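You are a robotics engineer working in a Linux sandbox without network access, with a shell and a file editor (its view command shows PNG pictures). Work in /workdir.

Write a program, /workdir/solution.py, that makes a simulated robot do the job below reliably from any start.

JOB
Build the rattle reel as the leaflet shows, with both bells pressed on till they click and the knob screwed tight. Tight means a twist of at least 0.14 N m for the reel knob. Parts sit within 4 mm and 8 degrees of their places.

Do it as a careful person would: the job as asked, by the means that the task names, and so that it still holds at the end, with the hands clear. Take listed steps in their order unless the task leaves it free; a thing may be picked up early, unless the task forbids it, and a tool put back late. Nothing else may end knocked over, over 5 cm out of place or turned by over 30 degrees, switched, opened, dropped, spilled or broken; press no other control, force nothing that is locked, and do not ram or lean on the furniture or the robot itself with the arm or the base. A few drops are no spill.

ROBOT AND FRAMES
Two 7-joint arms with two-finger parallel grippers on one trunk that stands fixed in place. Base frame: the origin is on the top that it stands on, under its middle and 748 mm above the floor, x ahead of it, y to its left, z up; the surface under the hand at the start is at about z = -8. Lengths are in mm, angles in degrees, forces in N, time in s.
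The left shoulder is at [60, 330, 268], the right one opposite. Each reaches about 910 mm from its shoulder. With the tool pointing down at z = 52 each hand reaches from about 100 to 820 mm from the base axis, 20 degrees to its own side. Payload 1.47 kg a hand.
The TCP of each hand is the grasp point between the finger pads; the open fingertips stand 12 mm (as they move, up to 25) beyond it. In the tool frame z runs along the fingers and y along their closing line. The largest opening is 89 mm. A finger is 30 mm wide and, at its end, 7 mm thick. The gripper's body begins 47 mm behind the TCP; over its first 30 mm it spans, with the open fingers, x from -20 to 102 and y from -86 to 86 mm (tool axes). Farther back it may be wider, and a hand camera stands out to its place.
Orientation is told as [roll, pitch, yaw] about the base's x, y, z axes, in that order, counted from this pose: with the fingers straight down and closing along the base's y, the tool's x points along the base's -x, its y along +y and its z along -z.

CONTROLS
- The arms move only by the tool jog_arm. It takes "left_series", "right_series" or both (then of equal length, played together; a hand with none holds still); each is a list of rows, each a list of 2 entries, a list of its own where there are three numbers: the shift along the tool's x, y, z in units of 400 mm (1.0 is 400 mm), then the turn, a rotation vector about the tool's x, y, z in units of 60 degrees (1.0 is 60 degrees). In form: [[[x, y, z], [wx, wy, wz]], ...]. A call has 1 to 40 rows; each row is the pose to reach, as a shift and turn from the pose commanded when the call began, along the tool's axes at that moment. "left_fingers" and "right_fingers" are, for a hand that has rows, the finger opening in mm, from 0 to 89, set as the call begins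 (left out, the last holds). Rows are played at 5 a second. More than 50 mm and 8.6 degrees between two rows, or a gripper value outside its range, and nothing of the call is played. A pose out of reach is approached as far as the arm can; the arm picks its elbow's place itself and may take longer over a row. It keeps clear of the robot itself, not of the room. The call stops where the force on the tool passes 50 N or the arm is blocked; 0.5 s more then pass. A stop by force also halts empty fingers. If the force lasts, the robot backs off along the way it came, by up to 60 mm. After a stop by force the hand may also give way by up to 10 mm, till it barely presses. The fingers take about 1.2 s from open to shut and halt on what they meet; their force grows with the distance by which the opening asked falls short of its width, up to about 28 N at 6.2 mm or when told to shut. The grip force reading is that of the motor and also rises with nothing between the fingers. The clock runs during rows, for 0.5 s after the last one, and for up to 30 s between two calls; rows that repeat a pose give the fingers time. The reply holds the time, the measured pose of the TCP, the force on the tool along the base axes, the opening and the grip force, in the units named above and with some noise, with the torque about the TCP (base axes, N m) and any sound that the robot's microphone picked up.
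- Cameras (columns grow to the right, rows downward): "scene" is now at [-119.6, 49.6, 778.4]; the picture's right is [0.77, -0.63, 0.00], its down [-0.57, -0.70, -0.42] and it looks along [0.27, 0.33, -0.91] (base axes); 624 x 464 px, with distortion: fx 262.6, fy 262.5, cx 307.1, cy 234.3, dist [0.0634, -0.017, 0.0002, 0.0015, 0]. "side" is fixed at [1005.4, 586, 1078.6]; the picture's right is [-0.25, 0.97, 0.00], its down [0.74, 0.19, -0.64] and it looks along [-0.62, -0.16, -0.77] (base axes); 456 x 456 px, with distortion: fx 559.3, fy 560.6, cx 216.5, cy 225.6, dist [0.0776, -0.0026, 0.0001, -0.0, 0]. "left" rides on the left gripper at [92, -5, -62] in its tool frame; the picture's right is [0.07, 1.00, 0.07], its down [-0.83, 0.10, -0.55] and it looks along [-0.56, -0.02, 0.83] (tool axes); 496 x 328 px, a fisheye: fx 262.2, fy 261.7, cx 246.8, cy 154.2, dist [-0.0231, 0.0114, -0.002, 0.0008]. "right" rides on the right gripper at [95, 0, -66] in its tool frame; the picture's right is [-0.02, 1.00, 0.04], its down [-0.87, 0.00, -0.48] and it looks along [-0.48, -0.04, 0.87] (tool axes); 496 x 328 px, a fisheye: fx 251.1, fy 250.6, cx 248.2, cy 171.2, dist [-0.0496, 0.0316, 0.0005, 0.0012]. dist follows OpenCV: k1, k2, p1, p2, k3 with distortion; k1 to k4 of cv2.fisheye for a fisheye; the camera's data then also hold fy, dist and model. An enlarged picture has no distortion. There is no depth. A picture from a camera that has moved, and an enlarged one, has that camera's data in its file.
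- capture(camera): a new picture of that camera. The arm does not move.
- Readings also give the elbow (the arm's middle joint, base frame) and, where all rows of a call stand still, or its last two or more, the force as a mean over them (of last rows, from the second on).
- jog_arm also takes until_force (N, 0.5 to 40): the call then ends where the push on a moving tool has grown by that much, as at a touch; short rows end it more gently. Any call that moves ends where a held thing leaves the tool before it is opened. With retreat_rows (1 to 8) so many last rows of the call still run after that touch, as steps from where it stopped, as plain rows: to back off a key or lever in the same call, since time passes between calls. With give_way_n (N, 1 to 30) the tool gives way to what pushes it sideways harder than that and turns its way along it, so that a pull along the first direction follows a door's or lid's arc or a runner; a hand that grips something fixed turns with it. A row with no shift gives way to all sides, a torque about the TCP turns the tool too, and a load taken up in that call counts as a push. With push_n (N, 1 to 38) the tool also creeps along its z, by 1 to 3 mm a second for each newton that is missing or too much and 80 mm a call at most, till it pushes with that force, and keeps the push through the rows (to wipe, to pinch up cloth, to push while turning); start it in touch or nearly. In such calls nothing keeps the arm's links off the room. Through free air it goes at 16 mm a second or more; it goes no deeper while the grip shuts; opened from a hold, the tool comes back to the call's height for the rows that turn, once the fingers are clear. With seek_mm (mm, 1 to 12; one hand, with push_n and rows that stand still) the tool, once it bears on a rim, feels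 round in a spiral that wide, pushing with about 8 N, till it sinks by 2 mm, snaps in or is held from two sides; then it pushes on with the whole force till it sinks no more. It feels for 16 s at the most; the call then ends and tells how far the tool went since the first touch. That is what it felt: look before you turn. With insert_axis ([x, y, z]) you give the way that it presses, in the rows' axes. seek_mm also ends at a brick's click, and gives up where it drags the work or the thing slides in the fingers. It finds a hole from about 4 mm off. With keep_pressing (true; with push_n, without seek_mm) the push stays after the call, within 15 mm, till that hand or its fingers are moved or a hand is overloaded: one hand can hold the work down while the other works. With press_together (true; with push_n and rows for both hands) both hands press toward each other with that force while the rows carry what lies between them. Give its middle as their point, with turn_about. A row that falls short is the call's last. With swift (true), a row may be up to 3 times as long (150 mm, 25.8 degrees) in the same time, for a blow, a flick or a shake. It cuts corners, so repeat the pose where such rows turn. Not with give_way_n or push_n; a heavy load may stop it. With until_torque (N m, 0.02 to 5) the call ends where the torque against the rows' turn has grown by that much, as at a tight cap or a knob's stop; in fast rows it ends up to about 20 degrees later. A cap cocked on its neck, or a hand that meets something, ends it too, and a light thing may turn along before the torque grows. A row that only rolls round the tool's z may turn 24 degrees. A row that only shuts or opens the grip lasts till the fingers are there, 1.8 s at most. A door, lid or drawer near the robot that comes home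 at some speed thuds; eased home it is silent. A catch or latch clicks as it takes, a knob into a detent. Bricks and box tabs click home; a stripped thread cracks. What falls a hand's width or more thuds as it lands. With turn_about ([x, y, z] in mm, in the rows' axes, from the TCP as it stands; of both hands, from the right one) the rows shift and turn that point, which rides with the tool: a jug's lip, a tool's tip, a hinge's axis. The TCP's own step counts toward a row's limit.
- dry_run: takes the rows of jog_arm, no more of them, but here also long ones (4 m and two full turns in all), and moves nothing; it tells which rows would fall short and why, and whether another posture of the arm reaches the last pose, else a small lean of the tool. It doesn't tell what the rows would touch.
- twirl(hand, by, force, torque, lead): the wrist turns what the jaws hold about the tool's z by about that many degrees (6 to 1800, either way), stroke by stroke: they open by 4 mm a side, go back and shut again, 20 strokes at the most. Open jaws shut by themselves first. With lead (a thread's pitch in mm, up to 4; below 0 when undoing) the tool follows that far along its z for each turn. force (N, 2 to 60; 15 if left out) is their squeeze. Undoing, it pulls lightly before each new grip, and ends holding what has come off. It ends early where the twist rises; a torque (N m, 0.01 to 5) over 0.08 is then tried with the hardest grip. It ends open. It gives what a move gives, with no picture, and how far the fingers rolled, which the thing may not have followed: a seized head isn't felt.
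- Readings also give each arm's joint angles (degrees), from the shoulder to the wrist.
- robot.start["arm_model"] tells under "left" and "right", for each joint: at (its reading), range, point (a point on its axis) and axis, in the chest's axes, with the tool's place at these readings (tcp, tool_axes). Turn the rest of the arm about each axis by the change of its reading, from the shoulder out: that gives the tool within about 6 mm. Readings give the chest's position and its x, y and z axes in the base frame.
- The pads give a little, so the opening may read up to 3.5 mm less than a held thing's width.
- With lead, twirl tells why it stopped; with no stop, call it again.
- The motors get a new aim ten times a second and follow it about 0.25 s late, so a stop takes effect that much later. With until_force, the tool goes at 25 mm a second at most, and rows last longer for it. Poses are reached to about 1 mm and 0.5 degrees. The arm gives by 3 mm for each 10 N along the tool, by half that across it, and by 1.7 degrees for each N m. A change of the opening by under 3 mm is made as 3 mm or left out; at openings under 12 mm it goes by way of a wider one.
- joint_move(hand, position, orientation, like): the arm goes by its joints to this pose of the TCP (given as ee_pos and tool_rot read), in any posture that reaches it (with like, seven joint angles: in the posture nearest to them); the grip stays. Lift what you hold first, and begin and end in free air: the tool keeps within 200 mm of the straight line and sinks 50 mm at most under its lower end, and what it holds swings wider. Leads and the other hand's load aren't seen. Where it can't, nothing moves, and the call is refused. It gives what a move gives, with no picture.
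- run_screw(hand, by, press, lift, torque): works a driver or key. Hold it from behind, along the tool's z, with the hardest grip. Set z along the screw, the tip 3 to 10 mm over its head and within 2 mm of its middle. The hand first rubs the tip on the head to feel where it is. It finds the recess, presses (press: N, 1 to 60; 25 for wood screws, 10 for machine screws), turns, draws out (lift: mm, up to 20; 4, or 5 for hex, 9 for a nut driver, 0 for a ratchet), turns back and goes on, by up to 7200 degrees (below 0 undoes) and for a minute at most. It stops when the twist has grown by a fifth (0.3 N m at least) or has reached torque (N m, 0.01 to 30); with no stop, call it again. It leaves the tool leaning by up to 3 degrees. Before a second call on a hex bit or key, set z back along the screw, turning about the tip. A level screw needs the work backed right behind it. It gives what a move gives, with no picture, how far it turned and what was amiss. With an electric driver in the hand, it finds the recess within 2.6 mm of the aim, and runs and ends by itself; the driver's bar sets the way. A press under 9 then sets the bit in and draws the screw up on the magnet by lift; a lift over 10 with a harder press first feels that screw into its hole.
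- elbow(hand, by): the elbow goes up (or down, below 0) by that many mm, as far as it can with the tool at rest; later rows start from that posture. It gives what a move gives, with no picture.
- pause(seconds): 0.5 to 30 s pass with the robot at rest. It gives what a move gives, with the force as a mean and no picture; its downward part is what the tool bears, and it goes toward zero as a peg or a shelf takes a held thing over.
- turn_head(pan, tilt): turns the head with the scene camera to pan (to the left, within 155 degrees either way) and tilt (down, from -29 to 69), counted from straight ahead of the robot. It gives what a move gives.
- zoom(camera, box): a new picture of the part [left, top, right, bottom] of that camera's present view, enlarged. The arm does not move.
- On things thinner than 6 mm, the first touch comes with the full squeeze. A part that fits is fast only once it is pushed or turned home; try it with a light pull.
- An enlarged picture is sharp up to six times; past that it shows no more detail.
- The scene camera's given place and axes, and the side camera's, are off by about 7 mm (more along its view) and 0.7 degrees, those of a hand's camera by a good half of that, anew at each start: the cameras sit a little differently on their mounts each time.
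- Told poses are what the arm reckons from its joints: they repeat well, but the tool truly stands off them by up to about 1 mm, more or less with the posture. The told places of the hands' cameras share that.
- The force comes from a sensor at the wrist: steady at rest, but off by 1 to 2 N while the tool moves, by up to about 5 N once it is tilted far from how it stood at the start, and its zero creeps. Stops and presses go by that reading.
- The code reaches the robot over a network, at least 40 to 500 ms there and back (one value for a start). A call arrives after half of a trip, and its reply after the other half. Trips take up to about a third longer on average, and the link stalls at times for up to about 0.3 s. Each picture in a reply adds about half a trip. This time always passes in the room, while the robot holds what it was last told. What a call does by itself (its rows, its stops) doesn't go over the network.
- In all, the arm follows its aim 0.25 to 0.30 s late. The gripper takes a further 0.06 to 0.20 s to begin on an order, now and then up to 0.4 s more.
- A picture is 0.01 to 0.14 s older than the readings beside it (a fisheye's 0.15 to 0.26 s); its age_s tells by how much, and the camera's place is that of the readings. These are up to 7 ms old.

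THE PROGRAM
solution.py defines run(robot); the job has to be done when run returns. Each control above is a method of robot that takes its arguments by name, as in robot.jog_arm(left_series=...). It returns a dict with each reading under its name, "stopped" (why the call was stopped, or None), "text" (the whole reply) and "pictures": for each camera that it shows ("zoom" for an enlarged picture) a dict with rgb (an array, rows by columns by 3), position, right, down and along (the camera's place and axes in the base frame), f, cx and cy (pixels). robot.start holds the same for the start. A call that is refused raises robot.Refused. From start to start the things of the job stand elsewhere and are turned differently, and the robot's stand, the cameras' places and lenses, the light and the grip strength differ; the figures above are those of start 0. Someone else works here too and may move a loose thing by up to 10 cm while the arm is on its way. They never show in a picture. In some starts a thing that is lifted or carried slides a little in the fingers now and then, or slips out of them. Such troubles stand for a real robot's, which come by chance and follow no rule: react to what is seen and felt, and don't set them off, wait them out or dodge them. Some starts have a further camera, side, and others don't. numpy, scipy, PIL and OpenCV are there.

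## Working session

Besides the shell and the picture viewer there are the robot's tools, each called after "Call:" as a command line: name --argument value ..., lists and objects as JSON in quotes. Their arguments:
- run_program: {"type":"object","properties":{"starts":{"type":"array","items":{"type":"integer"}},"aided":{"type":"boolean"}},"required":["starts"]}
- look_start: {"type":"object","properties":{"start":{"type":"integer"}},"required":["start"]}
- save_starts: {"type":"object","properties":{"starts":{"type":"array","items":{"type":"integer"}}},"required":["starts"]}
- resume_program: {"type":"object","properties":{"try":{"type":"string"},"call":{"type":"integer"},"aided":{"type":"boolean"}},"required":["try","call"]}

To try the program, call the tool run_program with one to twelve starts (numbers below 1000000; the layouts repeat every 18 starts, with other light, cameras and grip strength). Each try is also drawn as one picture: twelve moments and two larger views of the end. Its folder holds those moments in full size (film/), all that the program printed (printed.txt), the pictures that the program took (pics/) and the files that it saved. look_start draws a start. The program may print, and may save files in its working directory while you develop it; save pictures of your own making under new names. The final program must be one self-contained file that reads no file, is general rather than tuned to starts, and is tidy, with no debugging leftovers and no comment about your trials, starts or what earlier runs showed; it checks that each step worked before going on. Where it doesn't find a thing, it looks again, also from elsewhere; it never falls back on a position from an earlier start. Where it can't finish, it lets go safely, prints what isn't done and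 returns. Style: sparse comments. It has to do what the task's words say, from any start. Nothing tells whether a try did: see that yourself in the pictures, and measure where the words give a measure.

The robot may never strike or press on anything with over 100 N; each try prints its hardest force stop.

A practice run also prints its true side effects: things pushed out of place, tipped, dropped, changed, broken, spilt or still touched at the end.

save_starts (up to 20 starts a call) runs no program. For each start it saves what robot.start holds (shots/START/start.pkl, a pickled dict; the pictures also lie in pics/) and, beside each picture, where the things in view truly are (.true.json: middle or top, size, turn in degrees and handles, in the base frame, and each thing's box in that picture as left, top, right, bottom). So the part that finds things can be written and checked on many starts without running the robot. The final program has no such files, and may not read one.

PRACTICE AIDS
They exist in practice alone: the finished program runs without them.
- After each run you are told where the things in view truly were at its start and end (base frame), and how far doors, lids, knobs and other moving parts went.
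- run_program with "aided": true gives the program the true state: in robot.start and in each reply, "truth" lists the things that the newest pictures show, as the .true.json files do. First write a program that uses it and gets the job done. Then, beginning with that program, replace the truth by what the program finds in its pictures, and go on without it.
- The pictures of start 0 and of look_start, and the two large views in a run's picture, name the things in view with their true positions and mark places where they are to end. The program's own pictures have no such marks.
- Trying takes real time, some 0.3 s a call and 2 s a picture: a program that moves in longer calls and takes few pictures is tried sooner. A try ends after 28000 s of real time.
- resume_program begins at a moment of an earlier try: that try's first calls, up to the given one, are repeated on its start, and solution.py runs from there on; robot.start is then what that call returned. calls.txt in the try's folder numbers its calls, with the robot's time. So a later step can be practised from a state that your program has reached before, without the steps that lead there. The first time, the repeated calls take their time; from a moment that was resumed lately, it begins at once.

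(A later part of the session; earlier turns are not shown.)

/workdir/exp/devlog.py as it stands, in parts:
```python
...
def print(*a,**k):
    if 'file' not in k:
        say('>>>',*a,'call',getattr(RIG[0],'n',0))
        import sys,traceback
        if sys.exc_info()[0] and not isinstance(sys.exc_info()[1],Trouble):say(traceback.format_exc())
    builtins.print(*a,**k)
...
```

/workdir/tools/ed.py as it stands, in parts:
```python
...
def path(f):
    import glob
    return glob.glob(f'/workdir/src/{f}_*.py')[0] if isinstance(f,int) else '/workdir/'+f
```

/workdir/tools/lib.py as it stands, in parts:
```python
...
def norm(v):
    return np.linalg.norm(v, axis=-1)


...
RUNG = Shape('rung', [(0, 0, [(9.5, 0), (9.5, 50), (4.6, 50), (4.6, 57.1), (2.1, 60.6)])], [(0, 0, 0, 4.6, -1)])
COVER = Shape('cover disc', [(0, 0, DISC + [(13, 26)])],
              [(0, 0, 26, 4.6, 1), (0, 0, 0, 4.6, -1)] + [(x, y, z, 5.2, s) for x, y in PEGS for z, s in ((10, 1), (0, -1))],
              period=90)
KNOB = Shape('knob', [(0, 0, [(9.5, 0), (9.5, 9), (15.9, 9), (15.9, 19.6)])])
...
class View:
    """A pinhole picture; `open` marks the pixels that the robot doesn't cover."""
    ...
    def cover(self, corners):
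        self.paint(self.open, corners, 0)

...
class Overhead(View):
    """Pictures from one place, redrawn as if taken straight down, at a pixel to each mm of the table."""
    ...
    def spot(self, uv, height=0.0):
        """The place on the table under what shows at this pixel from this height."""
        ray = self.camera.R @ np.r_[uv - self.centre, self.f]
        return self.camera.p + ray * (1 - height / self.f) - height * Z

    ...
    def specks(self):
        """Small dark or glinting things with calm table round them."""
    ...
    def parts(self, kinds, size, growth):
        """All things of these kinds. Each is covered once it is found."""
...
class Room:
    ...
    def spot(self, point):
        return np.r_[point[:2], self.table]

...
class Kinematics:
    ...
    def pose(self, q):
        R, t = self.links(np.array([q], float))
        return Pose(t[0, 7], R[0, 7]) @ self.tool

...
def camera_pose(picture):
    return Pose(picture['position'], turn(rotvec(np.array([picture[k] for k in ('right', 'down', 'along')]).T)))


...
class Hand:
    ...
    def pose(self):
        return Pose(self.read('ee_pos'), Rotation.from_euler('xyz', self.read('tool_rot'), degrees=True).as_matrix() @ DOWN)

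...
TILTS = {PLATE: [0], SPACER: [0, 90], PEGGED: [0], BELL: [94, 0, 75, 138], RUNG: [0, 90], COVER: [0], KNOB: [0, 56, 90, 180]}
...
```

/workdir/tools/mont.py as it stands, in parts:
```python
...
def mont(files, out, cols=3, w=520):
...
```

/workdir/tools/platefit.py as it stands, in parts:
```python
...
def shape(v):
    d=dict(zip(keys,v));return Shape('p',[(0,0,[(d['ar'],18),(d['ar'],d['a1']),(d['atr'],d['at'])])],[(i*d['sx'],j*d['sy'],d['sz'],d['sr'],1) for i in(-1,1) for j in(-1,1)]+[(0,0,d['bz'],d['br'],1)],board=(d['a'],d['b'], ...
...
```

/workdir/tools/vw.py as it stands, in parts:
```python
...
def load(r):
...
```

Call:
run_program --starts '[224,225,226,227,228,229,230,231]'

```text
start 224: the program ran to its end; ended at 991 s after 558 calls; force stops 0; side effects: none; picture: runs/036_start224/film.png
truly, at the start (base frame, mm): reel wall plate middle [259.0, -40.0, 57.0], turned -147.0 degrees; axle spacer middle [263.0, -143.0, 4.0], turned -15.0 degrees; pegged disc middle [115.0, 135.0, 11.0], turned 122.0 degrees; reel rung middle [206.0, -194.0, 26.0], turned 83.0 degrees; reel rung middle [395.0, -166.0, 26.0], turned 49.0 degrees; reel rung middle [392.0, -58.0, 26.0], turned 27.0 degrees; reel rung middle [362.0, -214.0, 26.0], turned 100.0 degrees; cover disc middle [327.0, 205.0, 9.0], turned -44.0 degrees; sleigh bell middle [327.0, 332.0, 7.0], turned 44.0 degrees; sleigh bell middle [419.0, -1.0, 7.0], turned -41.0 degrees; reel knob middle [487.0, -155.0, 7.0], turned 160.0 degrees; reel leaflet middle [591.0, 92.0, 125.0], turned -96.0 degrees; decoy wing middle [308.0, -378.0, 10.0], turned -101.0 degrees; decoy wing middle [208.0, -360.0, 10.0], turned -95.0 degrees; decoy back middle [436.0, -438.0, 21.0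], turned -134.0 degrees
truly, at the end (base frame, mm): reel wall plate middle [260.0, -41.0, 57.0], turned -141.0 degrees; axle spacer middle [261.0, -41.0, 21.0], turned -8.0 degrees; pegged disc middle [260.0, -42.0, 42.0], turned 38.0 degrees; reel rung middle [231.0, -65.0, 65.0], turned 165.0 degrees; reel rung middle [290.0, -18.0, 65.0], turned -75.0 degrees; reel rung middle [284.0, -72.0, 65.0], turned 35.0 degrees; reel rung middle [238.0, -12.0, 65.0], turned 167.0 degrees; cover disc middle [261.0, -41.0, 96.0], turned -142.0 degrees; sleigh bell middle [264.0, -10.0, 50.0], turned 111.0 degrees; sleigh bell middle [257.0, -73.0, 50.0], turned -28.0 degrees; reel knob middle [260.0, -41.0, 120.0], turned -88.0 degrees
Setback: the knob lies otherwise than it seemed
The reel is built: both bells clicked and the knob is tight.

start 225: the program ran to its end; ended at 878 s after 526 calls; force stops 0; side effects: none; picture: runs/036_start225/film.png
truly, at the start (base frame, mm): reel wall plate middle [280.0, 254.0, 54.0], turned 172.0 degrees; axle spacer middle [282.0, 114.0, -1.0], turned 154.0 degrees; pegged disc middle [348.0, 595.0, 7.0], turned 109.0 degrees; reel rung middle [198.0, -4.0, 22.0], turned 41.0 degrees; reel rung middle [412.0, 207.0, 22.0], turned 59.0 degrees; reel rung middle [255.0, 58.0, 22.0], turned 159.0 degrees; reel rung middle [351.0, 339.0, 22.0], turned 37.0 degrees; cover disc middle [248.0, 425.0, 5.0], turned -61.0 degrees; sleigh bell middle [191.0, 93.0, 3.0], turned 174.0 degrees; sleigh bell middle [286.0, 27.0, 3.0], turned -15.0 degrees; reel knob middle [457.0, 260.0, 3.0], turned -85.0 degrees; reel leaflet middle [605.0, 213.0, 133.0], turned -97.0 degrees; decoy wing middle [298.0,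 -191.0, 4.0], turned -90.0 degrees; decoy back middle [358.0, -257.0, 16.0], turned -95.0 degrees
truly, at the end (base frame, mm): reel wall plate middle [280.0, 255.0, 54.0], turned 175.0 degrees; axle spacer middle [281.0, 255.0, 17.0], turned -163.0 degrees; pegged disc middle [281.0, 255.0, 39.0], turned -6.0 degrees; reel rung middle [277.0, 217.0, 63.0], turned 48.0 degrees; reel rung middle [285.0, 294.0, 63.0], turned 30.0 degrees; reel rung middle [320.0, 251.0, 63.0], turned 169.0 degrees; reel rung middle [242.0, 259.0, 63.0], turned -5.0 degrees; cover disc middle [281.0, 255.0, 95.0], turned -5.0 degrees; sleigh bell middle [256.0, 235.0, 47.0], turned 7.0 degrees; sleigh bell middle [306.0, 275.0, 47.0], turned -1.0 degrees; reel knob middle [280.0, 255.0, 119.0], turned -29.0 degrees
Setback: the bell is not where it seemed to be
The reel is built: both bells clicked and the knob is tight.

start 226: the program ran to its end; ended at 975 s after 516 calls; force stops 0; side effects: none; picture: runs/036_start226/film.png
truly, at the start (base frame, mm): reel wall plate middle [306.0, 114.0, 50.0], turned -163.0 degrees; axle spacer middle [237.0, -205.0, -3.0], turned 126.0 degrees; pegged disc middle [437.0, 379.0, 5.0], turned 72.0 degrees; reel rung middle [314.0, -139.0, 19.0], turned 85.0 degrees; reel rung middle [326.0, -2.0, 19.0], turned -142.0 degrees; reel rung middle [389.0, -58.0, 19.0], turned -46.0 degrees; reel rung middle [105.0, -203.0, 19.0], turned -107.0 degrees; cover disc middle [212.0, 273.0, 3.0], turned 116.0 degrees; sleigh bell middle [439.0, 117.0, 0.0], turned 120.0 degrees; sleigh bell middle [364.0, -224.0, 0.0], turned 102.0 degrees; reel knob middle [186.0, -92.0, 0.0], turned -164.0 degrees; reel leaflet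 middle [592.0, 13.0, 131.0], turned -82.0 degrees; decoy wing middle [392.0, -333.0, 3.0], turned -133.0 degrees
truly, at the end (base frame, mm): reel wall plate middle [308.0, 118.0, 50.0], turned -160.0 degrees; axle spacer middle [309.0, 117.0, 14.0], turned -160.0 degrees; pegged disc middle [309.0, 118.0, 35.0], turned 19.0 degrees; reel rung middle [273.0, 105.0, 59.0], turned 120.0 degrees; reel rung middle [321.0, 82.0, 59.0], turned -109.0 degrees; reel rung middle [345.0, 130.0, 59.0], turned -26.0 degrees; reel rung middle [296.0, 153.0, 59.0], turned -71.0 degrees; cover disc middle [309.0, 118.0, 90.0], turned 19.0 degrees; sleigh bell middle [322.0, 146.0, 43.0], turned -168.0 degrees; sleigh bell middle [295.0, 90.0, 43.0], turned -160.0 degrees; reel knob middle [308.0, 118.0, 113.0], turned 83.0 degrees
Setback: the bell is not in the fingers
The reel is built: both bells clicked and the knob is tight.

start 227: the program ran to its end; ended at 1445 s after 735 calls; force stops 0; side effects: none; picture: runs/036_start227/film.png
truly, at the start (base frame, mm): reel wall plate middle [231.0, 280.0, 52.0], turned -90.0 degrees; axle spacer middle [273.0, 425.0, -2.0], turned 84.0 degrees; pegged disc middle [456.0, 629.0, 6.0], turned 11.0 degrees; reel rung middle [151.0, 414.0, 21.0], turned 167.0 degrees; reel rung middle [393.0, 216.0, 21.0], turned -171.0 degrees; reel rung middle [87.0, 137.0, 21.0], turned 75.0 degrees; reel rung middle [71.0, 223.0, 21.0], turned -50.0 degrees; cover disc middle [118.0, 658.0, 4.0], turned -171.0 degrees; sleigh bell middle [366.0, 295.0, 2.0], turned -127.0 degrees; sleigh bell middle [334.0, 456.0, 2.0], turned -92.0 degrees; reel knob middle [184.0, 451.0, 2.0], turned 87.0 degrees; decoy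 back middle [413.0, -58.0, 16.0], turned -107.0 degrees; decoy wing middle [318.0, -7.0, 4.0], turned -103.0 degrees; reel leaflet middle [573.0, 281.0, 117.0], turned -82.0 degrees; decoy wing middle [217.0, -46.0, 4.0], turned -95.0 degrees; decoy leaflet middle [573.0, -342.0, 117.0], turned -90.0 degrees
truly, at the end (base frame, mm): reel wall plate middle [229.0, 285.0, 52.0], turned -86.0 degrees; axle spacer middle [230.0, 285.0, 16.0], turned 25.0 degrees; pegged disc middle [230.0, 285.0, 37.0], turned -87.0 degrees; reel rung middle [192.0, 283.0, 61.0], turned 141.0 degrees; reel rung middle [268.0, 287.0, 61.0], turned -112.0 degrees; reel rung middle [231.0, 247.0, 61.0], turned 140.0 degrees; reel rung middle [228.0, 323.0, 61.0], turned 73.0 degrees; cover disc middle [230.0, 285.0, 93.0], turned -87.0 degrees; sleigh bell middle [206.0, 306.0, 45.0], turned 42.0 degrees; sleigh bell middle [253.0, 263.0, 45.0], turned 136.0 degrees; reel knob middle [229.0, 285.0, 116.0], turned -149.0 degrees
Setback: no rung is to be seen
The reel is built: both bells clicked and the knob is tight.

start 228: the program ran to its end; ended at 1019 s after 541 calls; force stops 0; side effects: none; picture: runs/036_start228/film.png
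truly, at the start (base frame, mm): reel wall plate middle [226.0, -36.0, 53.0], turned -39.0 degrees; axle spacer middle [428.0, -126.0, -2.0], turned 75.0 degrees; pegged disc middle [211.0, 251.0, 6.0], turned 65.0 degrees; reel rung middle [454.0, -203.0, 21.0], turned 17.0 degrees; reel rung middle [251.0, -329.0, 21.0], turned 54.0 degrees; reel rung middle [482.0, -258.0, 21.0], turned -117.0 degrees; reel rung middle [146.0, -225.0, 21.0], turned -5.0 degrees; cover disc middle [473.0, 273.0, 4.0], turned -165.0 degrees; sleigh bell middle [390.0, -111.0, 1.0], turned -132.0 degrees; sleigh bell middle [364.0, -30.0, 1.0], turned -49.0 degrees; reel knob middle [272.0, 95.0, 1.0], turned -66.0 degrees; decoy wing middle [349.0, -398.0, 3.0], turned -78.0 degrees; reel leaflet middle [615.0, -44.0, 122.0], turned -87.0 degrees; decoy back middle [464.0, -506.0, 14.0], turned -130.0 degrees; decoy wing middle [279.0, -486.0, 3.0], turned -92.0 degrees
truly, at the end (base frame, mm): reel wall plate middle [230.0, -38.0, 53.0], turned -33.0 degrees; axle spacer middle [231.0, -38.0, 16.0], turned 119.0 degrees; pegged disc middle [230.0, -39.0, 38.0], turned 148.0 degrees; reel rung middle [251.0, -5.0, 62.0], turned 1.0 degrees; reel rung middle [264.0, -60.0, 62.0], turned -39.0 degrees; reel rung middle [209.0, -72.0, 62.0], turned -75.0 degrees; reel rung middle [197.0, -18.0, 62.0], turned -141.0 degrees; cover disc middle [230.0, -38.0, 95.0], turned 57.0 degrees; sleigh bell middle [198.0, -46.0, 46.0], turned -158.0 degrees; sleigh bell middle [262.0, -31.0, 46.0], turned 38.0 degrees; reel knob middle [230.0, -38.0, 119.0], turned 172.0 degrees
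The reel is built: both bells clicked and the knob is tight.

start 229: the program ran to its end; ended at 1093 s after 593 calls; force stops 0; side effects: none; picture: runs/036_start229/film.png
truly, at the start (base frame, mm): reel wall plate middle [292.0, -4.0, 60.0], turned -90.0 degrees; axle spacer middle [149.0, -7.0, 6.0], turned 44.0 degrees; pegged disc middle [87.0, 188.0, 14.0], turned -174.0 degrees; reel rung middle [304.0, -270.0, 29.0], turned -86.0 degrees; reel rung middle [70.0, -101.0, 29.0], turned 163.0 degrees; reel rung middle [260.0, -165.0, 29.0], turned -53.0 degrees; reel rung middle [134.0, -212.0, 29.0], turned 109.0 degrees; cover disc middle [395.0, 220.0, 12.0], turned 44.0 degrees; sleigh bell middle [200.0, -110.0, 10.0], turned -60.0 degrees; sleigh bell middle [328.0, -111.0, 10.0], turned -171.0 degrees; reel knob middle [388.0, -67.0, 9.0], turned 16.0 degrees; reel leaflet middle [561.0, -93.0, 138.0], turned -77.0 degrees; decoy wing middle [365.0, -454.0, 12.0], turned -81.0 degrees; decoy back middle [475.0, -513.0, 24.0], turned -64.0 degrees; decoy wing middle [253.0, -436.0, 12.0], turned -63.0 degrees; decoy tail middle [488.0, -676.0, 11.0], turned -62.0 degrees
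truly, at the end (base frame, mm): reel wall plate middle [292.0, -7.0, 60.0], turned -88.0 degrees; axle spacer middle [292.0, -7.0, 24.0], turned 66.0 degrees; pegged disc middle [291.0, -7.0, 44.0], turned -87.0 degrees; reel rung middle [293.0, -46.0, 68.0], turned -142.0 degrees; reel rung middle [254.0, -9.0, 68.0], turned -179.0 degrees; reel rung middle [329.0, -5.0, 68.0], turned -110.0 degrees; reel rung middle [290.0, 30.0, 68.0], turned -123.0 degrees; cover disc middle [291.0, -7.0, 100.0], turned -88.0 degrees; sleigh bell middle [315.0, -29.0, 52.0], turned 34.0 degrees; sleigh bell middle [268.0, 14.0, 52.0], turned 173.0 degrees; reel knob middle [292.0, -7.0, 123.0], turned 35.0 degrees
Setback: the hand stopped short of the bell
Setback: the bell is not in the fingers
The reel is built: both bells clicked and the knob is tight.

start 230: the program ran to its end; ended at 1138 s after 565 calls; force stops 0; side effects: none; picture: runs/036_start230/film.png
truly, at the start (base frame, mm): reel wall plate middle [344.0, -52.0, 49.0], turned -173.0 degrees; axle spacer middle [132.0, -45.0, -3.0], turned -86.0 degrees; pegged disc middle [225.0, 282.0, 4.0], turned -126.0 degrees; reel rung middle [214.0, 156.0, 18.0], turned 131.0 degrees; reel rung middle [344.0, -164.0, 18.0], turned 88.0 degrees; reel rung middle [230.0, 44.0, 18.0], turned 21.0 degrees; reel rung middle [187.0, -18.0, 18.0], turned -98.0 degrees; cover disc middle [388.0, 282.0, 2.0], turned -142.0 degrees; sleigh bell middle [228.0, 108.0, 0.0], turned -103.0 degrees; sleigh bell middle [237.0, -143.0, 0.0], turned -155.0 degrees; reel knob middle [172.0, 28.0, 0.0], turned -144.0 degrees; reel leaflet middle [581.0, 60.0, 120.0], turned -86.0 degrees; decoy wing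 middle [360.0, -367.0, 1.0], turned -119.0 degrees; decoy wing middle [256.0, -371.0, 1.0], turned -136.0 degrees
truly, at the end (base frame, mm): reel wall plate middle [345.0, -55.0, 49.0], turned -170.0 degrees; axle spacer middle [345.0, -54.0, 13.0], turned -89.0 degrees; pegged disc middle [345.0, -55.0, 34.0], turned -169.0 degrees; reel rung middle [338.0, -19.0, 58.0], turned -143.0 degrees; reel rung middle [352.0, -92.0, 58.0], turned 142.0 degrees; reel rung middle [382.0, -48.0, 58.0], turned 47.0 degrees; reel rung middle [308.0, -62.0, 58.0], turned -150.0 degrees; cover disc middle [345.0, -55.0, 89.0], turned 100.0 degrees; sleigh bell middle [362.0, -29.0, 42.0], turned -11.0 degrees; sleigh bell middle [327.0, -81.0, 42.0], turned -139.0 degrees; reel knob middle [345.0, -55.0, 112.0], turned -54.0 degrees
truly, parts that move: mailer right lid wing turns from 90 (shut) to 0 (open) degrees: 0 at the start, 0 to 0 on the way, 0 at the end
Setback: the cover disc is not in the fingers
The reel is built: both bells clicked and the knob is tight.

start 231: the program ran to its end; ended at 1059 s after 539 calls; force stops 0; side effects: none; picture: runs/036_start231/film.png
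truly, at the start (base frame, mm): reel wall plate middle [248.0, -8.0, 53.0], turned -89.0 degrees; axle spacer middle [343.0, 40.0, 0.0], turned 132.0 degrees; pegged disc middle [95.0, 200.0, 7.0], turned -28.0 degrees; reel rung middle [443.0, -183.0, 22.0], turned 56.0 degrees; reel rung middle [430.0, -108.0, 22.0], turned -36.0 degrees; reel rung middle [122.0, -62.0, 22.0], turned -19.0 degrees; reel rung middle [382.0, -10.0, 22.0], turned 118.0 degrees; cover disc middle [386.0, 248.0, 5.0], turned -21.0 degrees; sleigh bell middle [292.0, 101.0, 3.0], turned -36.0 degrees; sleigh bell middle [167.0, -179.0, 3.0], turned 64.0 degrees; reel knob middle [393.0, 75.0, 3.0], turned 164.0 degrees; reel leaflet middle [588.0, -80.0, 127.0], turned -91.0 degrees; decoy wing middle [290.0, -423.0, 5.0], turned -87.0 degrees; decoy wing middle [173.0, -394.0, 5.0], turned -124.0 degrees
truly, at the end (base frame, mm): reel wall plate middle [248.0, -8.0, 53.0], turned -85.0 degrees; axle spacer middle [248.0, -8.0, 17.0], turned 166.0 degrees; pegged disc middle [248.0, -7.0, 38.0], turned -86.0 degrees; reel rung middle [251.0, -45.0, 62.0], turned 44.0 degrees; reel rung middle [286.0, -5.0, 62.0], turned -31.0 degrees; reel rung middle [245.0, 30.0, 62.0], turned 92.0 degrees; reel rung middle [210.0, -10.0, 62.0], turned 166.0 degrees; cover disc middle [248.0, -7.0, 93.0], turned 95.0 degrees; sleigh bell middle [272.0, -28.0, 46.0], turned 16.0 degrees; sleigh bell middle [224.0, 13.0, 46.0], turned 69.0 degrees; reel knob middle [248.0, -8.0, 116.0], turned 39.0 degrees
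The reel is built: both bells clicked and the knob is tight.
```

```bash
cd /workdir; ls runs/036_start227; cat runs/036_start227/printed.txt | cut -c1-300; ls runs/036_start227/pics | wc -l; ls tools; head -5 runs/036_start227/calls.txt | cut -c1-300
```

```text
calls.txt
film
film.png
pics
printed.txt
solution.py
Setback: no rung is to be seen
The reel is built: both bells clicked and the knob is tight.
262
__pycache__
arms.py
data.py
det.py
dev.py
dims.py
ed.py
f.sh
fake.py
feat.py
keep.py
lib.py
loc.py
logv.py
mont.py
odd.sh
platefit.py
rect.py
scen.py
stuck.py
tr.py
vw.py
1 1.9 s jog_arm
2 4.1 s jog_arm
3 6.2 s joint_move
4 8.9 s joint_move
5 11.8 s joint_move
```

View /workdir/runs/036_start227/film.png

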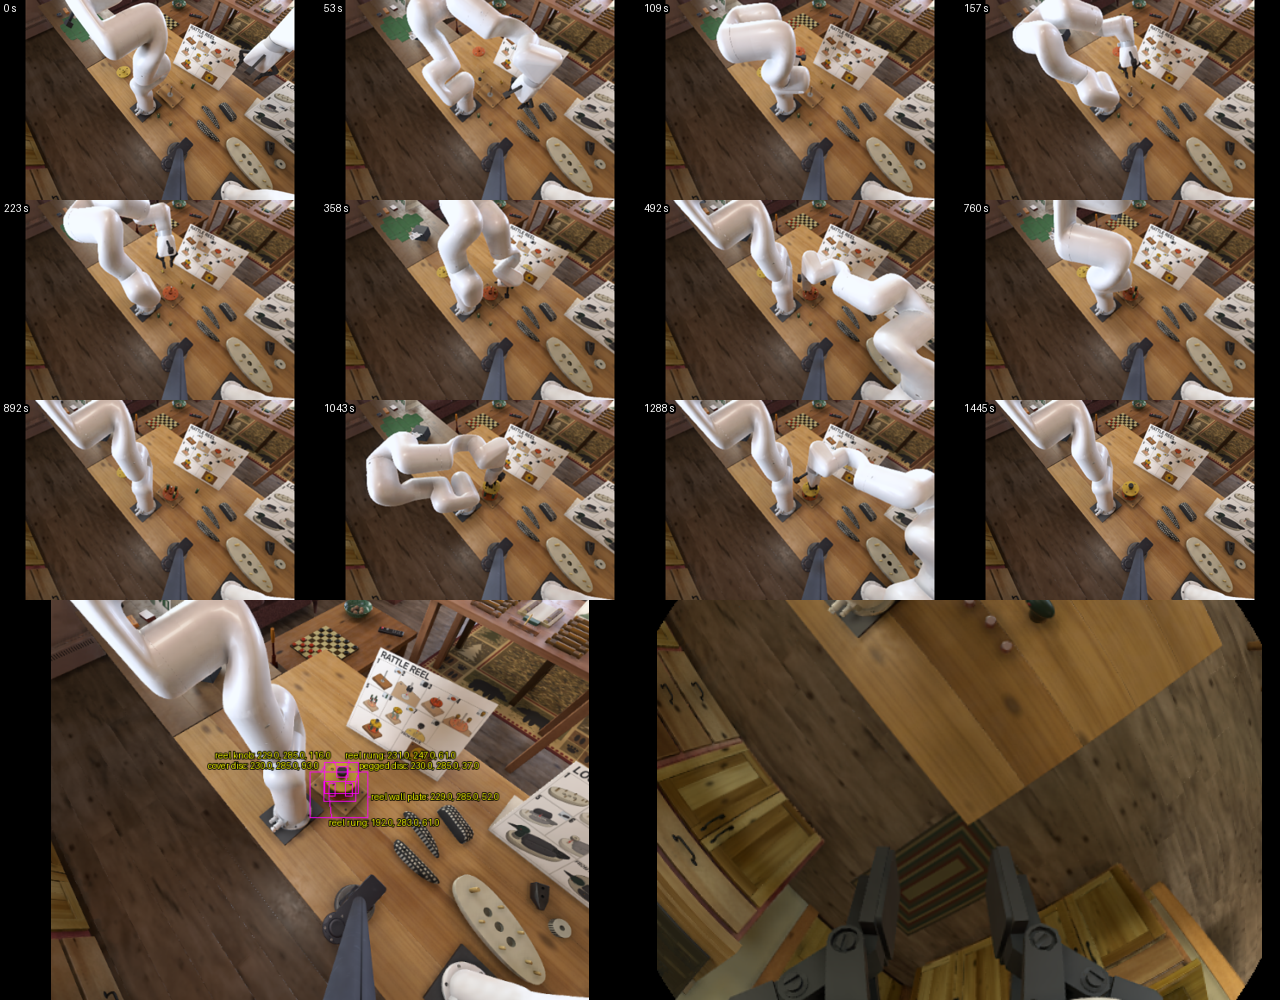

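```bash
cd /workdir && awk '$2>700 && $2<1120' runs/036_start227/calls.txt | grep -n "zoom" | awk '{printf "%s@%s ", $1,$2}'; echo; ls runs/036_start227/pics | grep png | tr '\n' ' '; ls runs/036_start227/film; cat tools/mont.py
```

```text
2:375@701.4 9:382@715.5 10:383@715.9 13:386@725.4 14:387@725.7 17:390@733.7 18:391@734.1 23:396@747.7 24:397@748.0 25:398@748.4 26:399@748.8 27:400@749.2 30:403@762.3 31:404@762.7 33:406@767.2 36:409@780.4 38:411@788.8 43:416@804.5 44:417@804.9 49:422@819.6 50:423@819.9 55:428@835.8 56:429@836.2 58:431@842.2 59:432@842.6 61:434@847.1 66:439@857.6 72:445@868.9 75:448@874.2 87:460@901.6 95:468@914.8 99:472@920.1 100:473@920.5 113:486@944.4 120:493@962.7 124:497@969.1 132:505@982.5 136:509@990.6 137:510@991.4 151:524@1031.7 152:525@1032.4 165:538@1056.9 173:546@1075.8 183:556@1096.1 191:564@1117.0 
000_left.png 000_right.png 000_scene.png 000_side.png 008_zoom.png 009_zoom.png 010_zoom.png 011_zoom.png 012_zoom.png 016_zoom.png 018_zoom.png 023_zoom.png 027_zoom.png 029_zoom.png 033_zoom.png 036_zoom.png 057_zoom.png 058_zoom.png 063_zoom.png 071_zoom.png 075_zoom.png 076_zoom.png 093_zoom.png 097_zoom.png 098_zoom.png 102_zoom.png 111_zoom.png 116_zoom.png 117_zoom.png 134_zoom.png 137_zoom.png 139_zoom.png 143_zoom.png 151_zoom.png 155_zoom.png 165_zoom.png 171_zoom.png 174_zoom.png 175_zoom.png 188_zoom.png 192_zoom.png 206_zoom.png 211_zoom.png 220_zoom.png 224_zoom.png 236_zoom.png 239_zoom.png 242_zoom.png 245_zoom.png 248_zoom.png 251_zoom.png 255_zoom.png 261_zoom.png 266_zoom.png 267_zoom.png 280_zoom.png 283_zoom.png 305_zoom.png 311_zoom.png 318_zoom.png 321_zoom.png 322_zoom.png 336_zoom.png 341_zoom.png 350_zoom.png 353_zoom.png 354_zoom.png 367_zoom.png 371_zoom.png 375_zoom.png 383_zoom.png 389_zoom.png 397_zoom.png 402_zoom.png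 407_zoom.png 408_zoom.png 421_zoom.png 429_zoom.png 430_zoom.png 433_zoom.png 434_zoom.png 437_zoom.png 438_zoom.png 443_zoom.png 444_zoom.png 445_zoom.png 446_zoom.png 447_zoom.png 451_zoom.png 452_zoom.png 454_zoom.png 457_zoom.png 459_zoom.png 465_zoom.png 466_zoom.png 471_zoom.png 472_zoom.png 477_zoom.png 478_zoom.png 480_zoom.png 481_zoom.png 484_zoom.png 489_zoom.png 495_zoom.png 498_zoom.png 511_zoom.png 519_zoom.png 523_zoom.png 524_zoom.png 538_zoom.png 545_zoom.png 549_zoom.png 557_zoom.png 562_zoom.png 563_zoom.png 577_zoom.png 578_zoom.png 592_zoom.png 600_zoom.png 610_zoom.png 619_zoom.png 623_zoom.png 629_zoom.png 632_zoom.png 644_zoom.png 649_zoom.png 653_zoom.png 654_zoom.png 672_zoom.png 676_zoom.png 791_zoom.png 00_0s.png
01_53s.png
02_109s.png
03_157s.png
04_223s.png
05_358s.png
06_492s.png
07_760s.png
08_892s.png
09_1043s.png
10_1288s.png
11_1445s.png
import sys, cv2, numpy as np
def mont(files, out, cols=3, w=520):
    ims=[]
    for f in files:
        im=cv2.imread(f) if isinstance(f,str) else f
        h=int(im.shape[0]*w/im.shape[1])
        im=cv2.resize(im,(w,h),interpolation=cv2.INTER_AREA if w<im.shape[1] else cv2.INTER_CUBIC)
        if isinstance(f,str):
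            cv2.putText(im,'/'.join(f.split('/')[-3::2])[-30:],(3,12),0,0.42,(255,255,255),1)
        ims.append(im)
    rows=[]
    for i in range(0,len(ims),cols):
        r=ims[i:i+cols]; H=max(a.shape[0] for a in r)
        r=[np.pad(a,((0,H-a.shape[0]),(0,0),(0,0))) for a in r]
        r+=[np.zeros_like(r[0])]*(cols-len(r))
        rows.append(np.hstack(r))
    cv2.imwrite(out,np.vstack(rows))
if __name__=='__main__':
    mont(sys.argv[4:],sys.argv[1],int(sys.argv[2]),int(sys.argv[3]))
```

```bash
cd /workdir && P=runs/036_start227/pics; python tools/mont.py /tmp/a.png 5 330 $(for i in 429 430 433 434 437 438 443 444 445 446 447 451 452 465 466 471 472 477 478 480 481 484 489 495 498; do echo $P/${i}_zoom.png; done)
```

```text
(no output)
```

View /tmp/a.png

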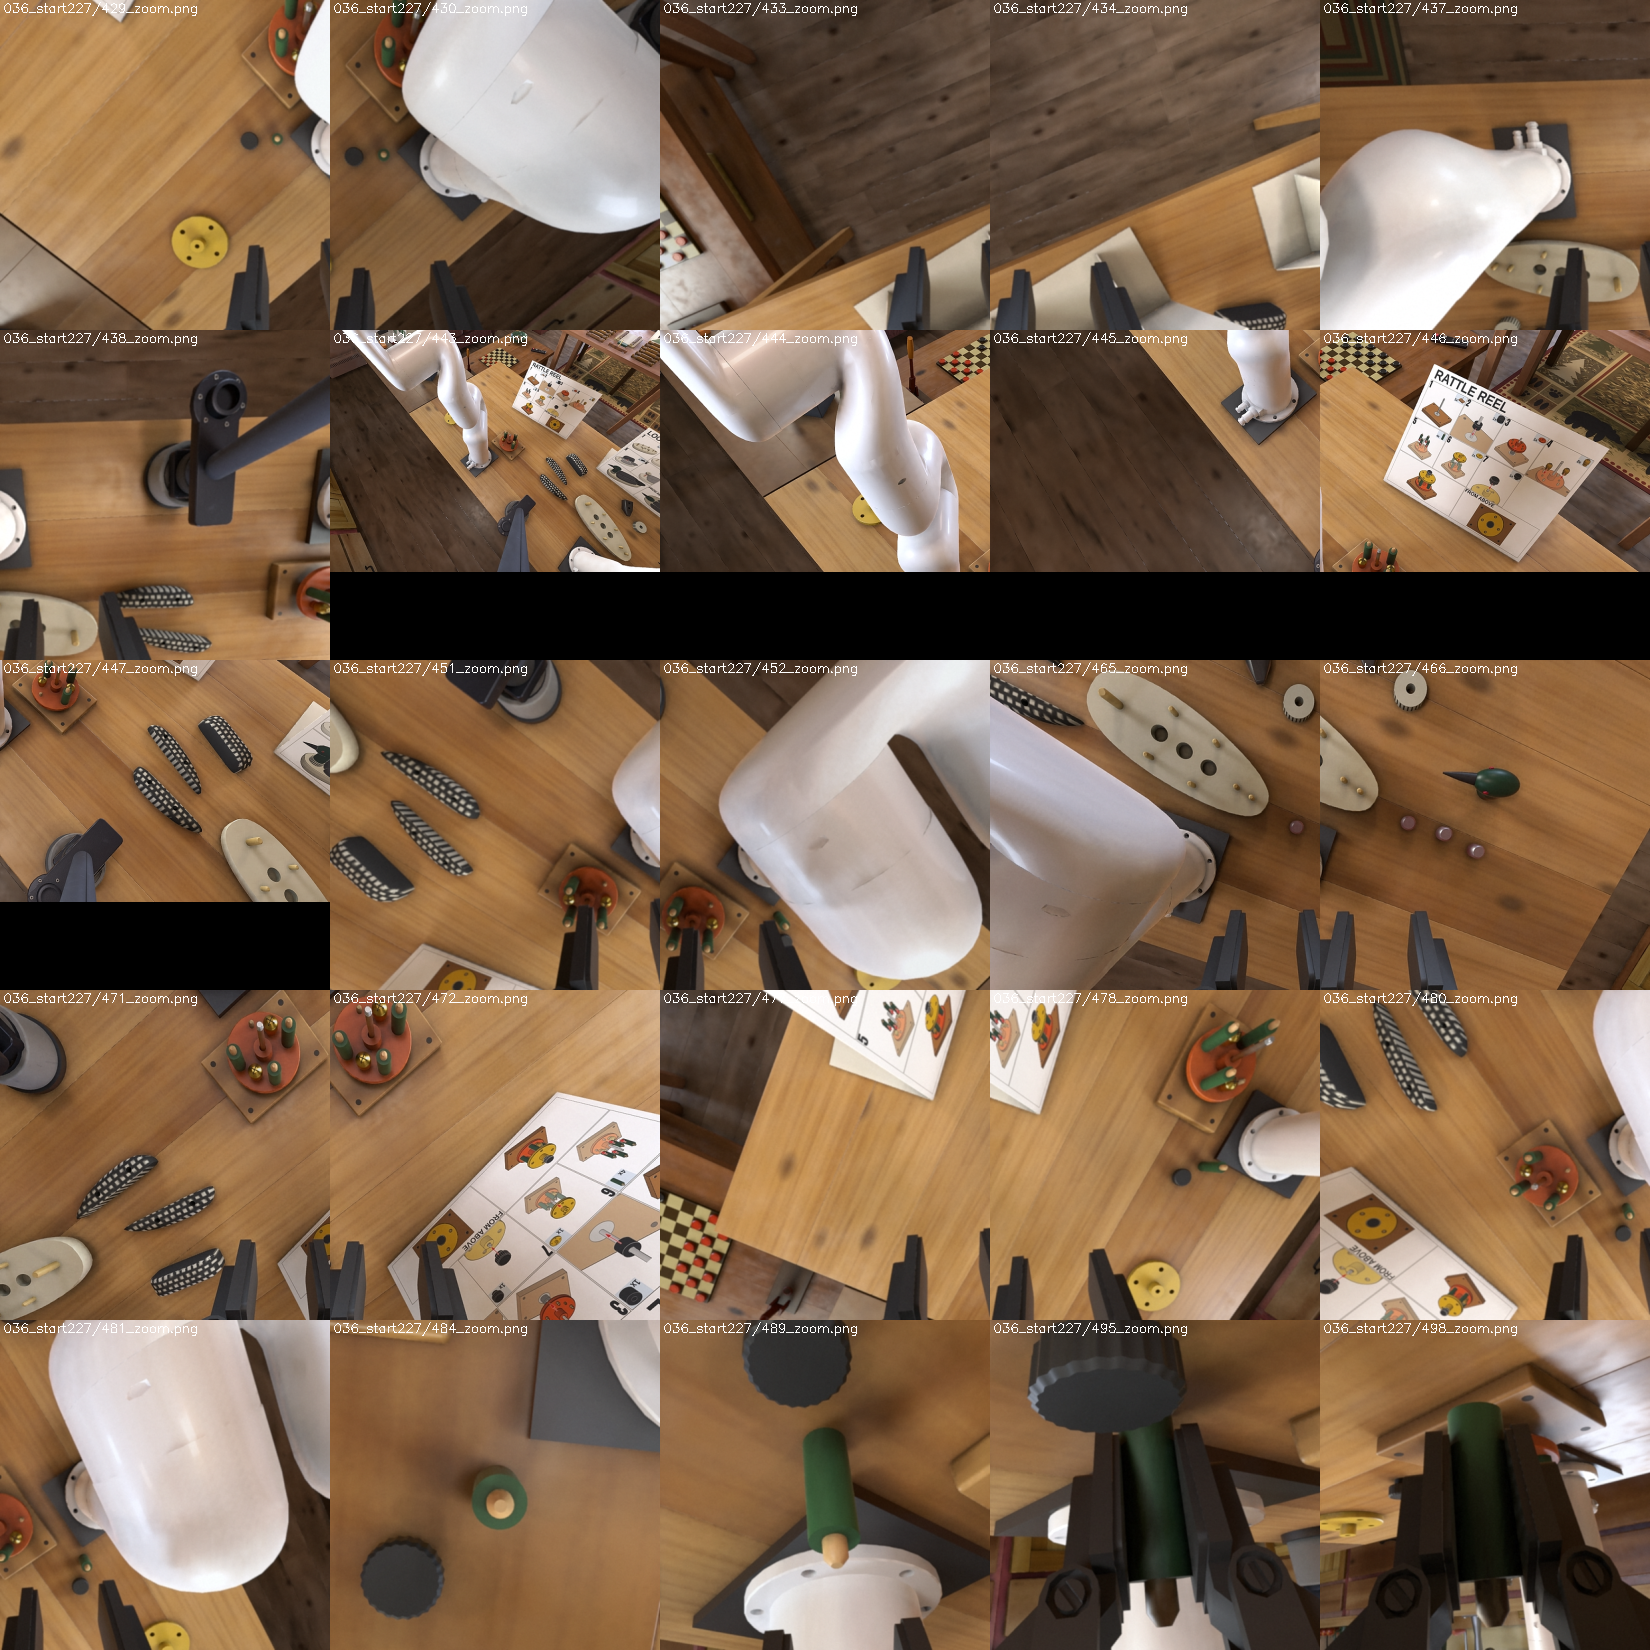

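```bash
cd /workdir && cat runs/036_start227/pics/429_zoom.json; cat > /tmp/t227.py <<'E'
import sys, json; sys.path.insert(0,'tools')
import numpy as np, cv2
from PIL import Image
from lib import *
import lib
P='runs/036_start227/pics/'
def view(i):
    d=json.load(open(P+f'{i}_zoom.json')); d['rgb']=np.array(Image.open(P+f'{i}_zoom.png').convert('RGB'))
    return View(d,camera_pose(d))
ims=[]
for pair in ((429,430),(477,478),(480,481)):
  for half in ((86,86),(78,72),None):
    vs=[view(i) for i in pair]
    if half:
        for v in vs: v.cover(np.array([60,330,0])+np.array([[1,1,0],[1,-1,0],[-1,-1,0],[-1,1,0]])*[*half,0])
    ab=Overhead(vs,-8.5)
    sp=[ab.spot(uv).round() for uv in ab.specks()]
    im=(ab.rgb*(0.5+0.5*ab.open[...,None]))[900-540:900-300,100:360].astype(np.uint8)[...,::-1].copy(); ims.append(im)
    kinds=[(s,t) for s in (RUNG,KNOB,COVER) for t in TILTS[s]]
    f=ab.parts(kinds,0.96,0)
    print(pair,half,[tuple(s[:2]) for s in sp if norm(s[:2]-[151,414])<70],[(p.shape.name,p.pose.p.round()[:2],round(p.merit,2)) for p in f])
from mont import mont
mont(ims,'/tmp/a.png',3,400)
E
python /tmp/t227.py
```

```text
{"position": [130.2, 429.6, 419.3], "right": [-0.6936, -0.7178, 0.0615], "down": [-0.6965, 0.6899, 0.1973], "along": [-0.1841, 0.094, -0.9784], "f": 337.7, "cx": 437.0, "cy": 295.9, "age_s": 0.218}(429, 430) (86, 86) [(np.float64(178.0), np.float64(450.0)), (np.float64(156.0), np.float64(414.0))] [('cover disc', array([111., 658.]), np.float64(0.56)), ('knob', array([177., 450.]), np.float64(0.82)), ('rung', array([144., 414.]), np.float64(0.64))]
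(429, 430) (78, 72) [(np.float64(178.0), np.float64(450.0)), (np.float64(156.0), np.float64(412.0))] [('cover disc', array([111., 658.]), np.float64(0.56)), ('knob', array([177., 450.]), np.float64(0.82)), ('rung', array([144., 414.]), np.float64(0.71))]
(429, 430) None [(np.float64(178.0), np.float64(450.0)), (np.float64(156.0), np.float64(412.0))] [('cover disc', array([111., 658.]), np.float64(0.56)), ('knob', array([177., 450.]), np.float64(0.82))]
(477, 478) (86, 86) [(np.float64(176.0), np.float64(448.0)), (np.float64(148.0), np.float64(414.0))] [('cover disc', array([116., 658.]), np.float64(0.55)), ('knob', array([178., 453.]), np.float64(0.78))]
(477, 478) (78, 72) [(np.float64(142.0), np.float64(412.0)), (np.float64(176.0), np.float64(448.0))] [('cover disc', array([116., 658.]), np.float64(0.55)), ('rung', array([144., 415.]), np.float64(0.65)), ('knob', array([178., 453.]), np.float64(0.78))]
(477, 478) None [(np.float64(142.0), np.float64(412.0)), (np.float64(176.0), np.float64(448.0)), (np.float64(88.0), np.float64(386.0))] [('cover disc', array([116., 658.]), np.float64(0.55)), ('rung', array([144., 416.]), np.float64(0.65)), ('knob', array([178., 453.]), np.float64(0.78))]
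(480, 481) (86, 86) [(np.float64(184.0), np.float64(456.0)), (np.float64(154.0), np.float64(424.0))] [('knob', array([183., 457.]), np.float64(0.69)), ('rung', array([150., 422.]), np.float64(0.7))]
(480, 481) (78, 72) [(np.float64(184.0), np.float64(456.0)), (np.float64(152.0), np.float64(422.0)), (np.float64(144.0), np.float64(386.0))] [('knob', array([183., 457.]), np.float64(0.69)), ('rung', array([150., 422.]), np.float64(0.71))]
(480, 481) None [(np.float64(184.0), np.float64(456.0)), (np.float64(152.0), np.float64(422.0)), (np.float64(128.0), np.float64(366.0))] [('knob', array([183., 457.]), np.float64(0.69)), ('rung', array([150., 422.]), np.float64(0.71))]
```

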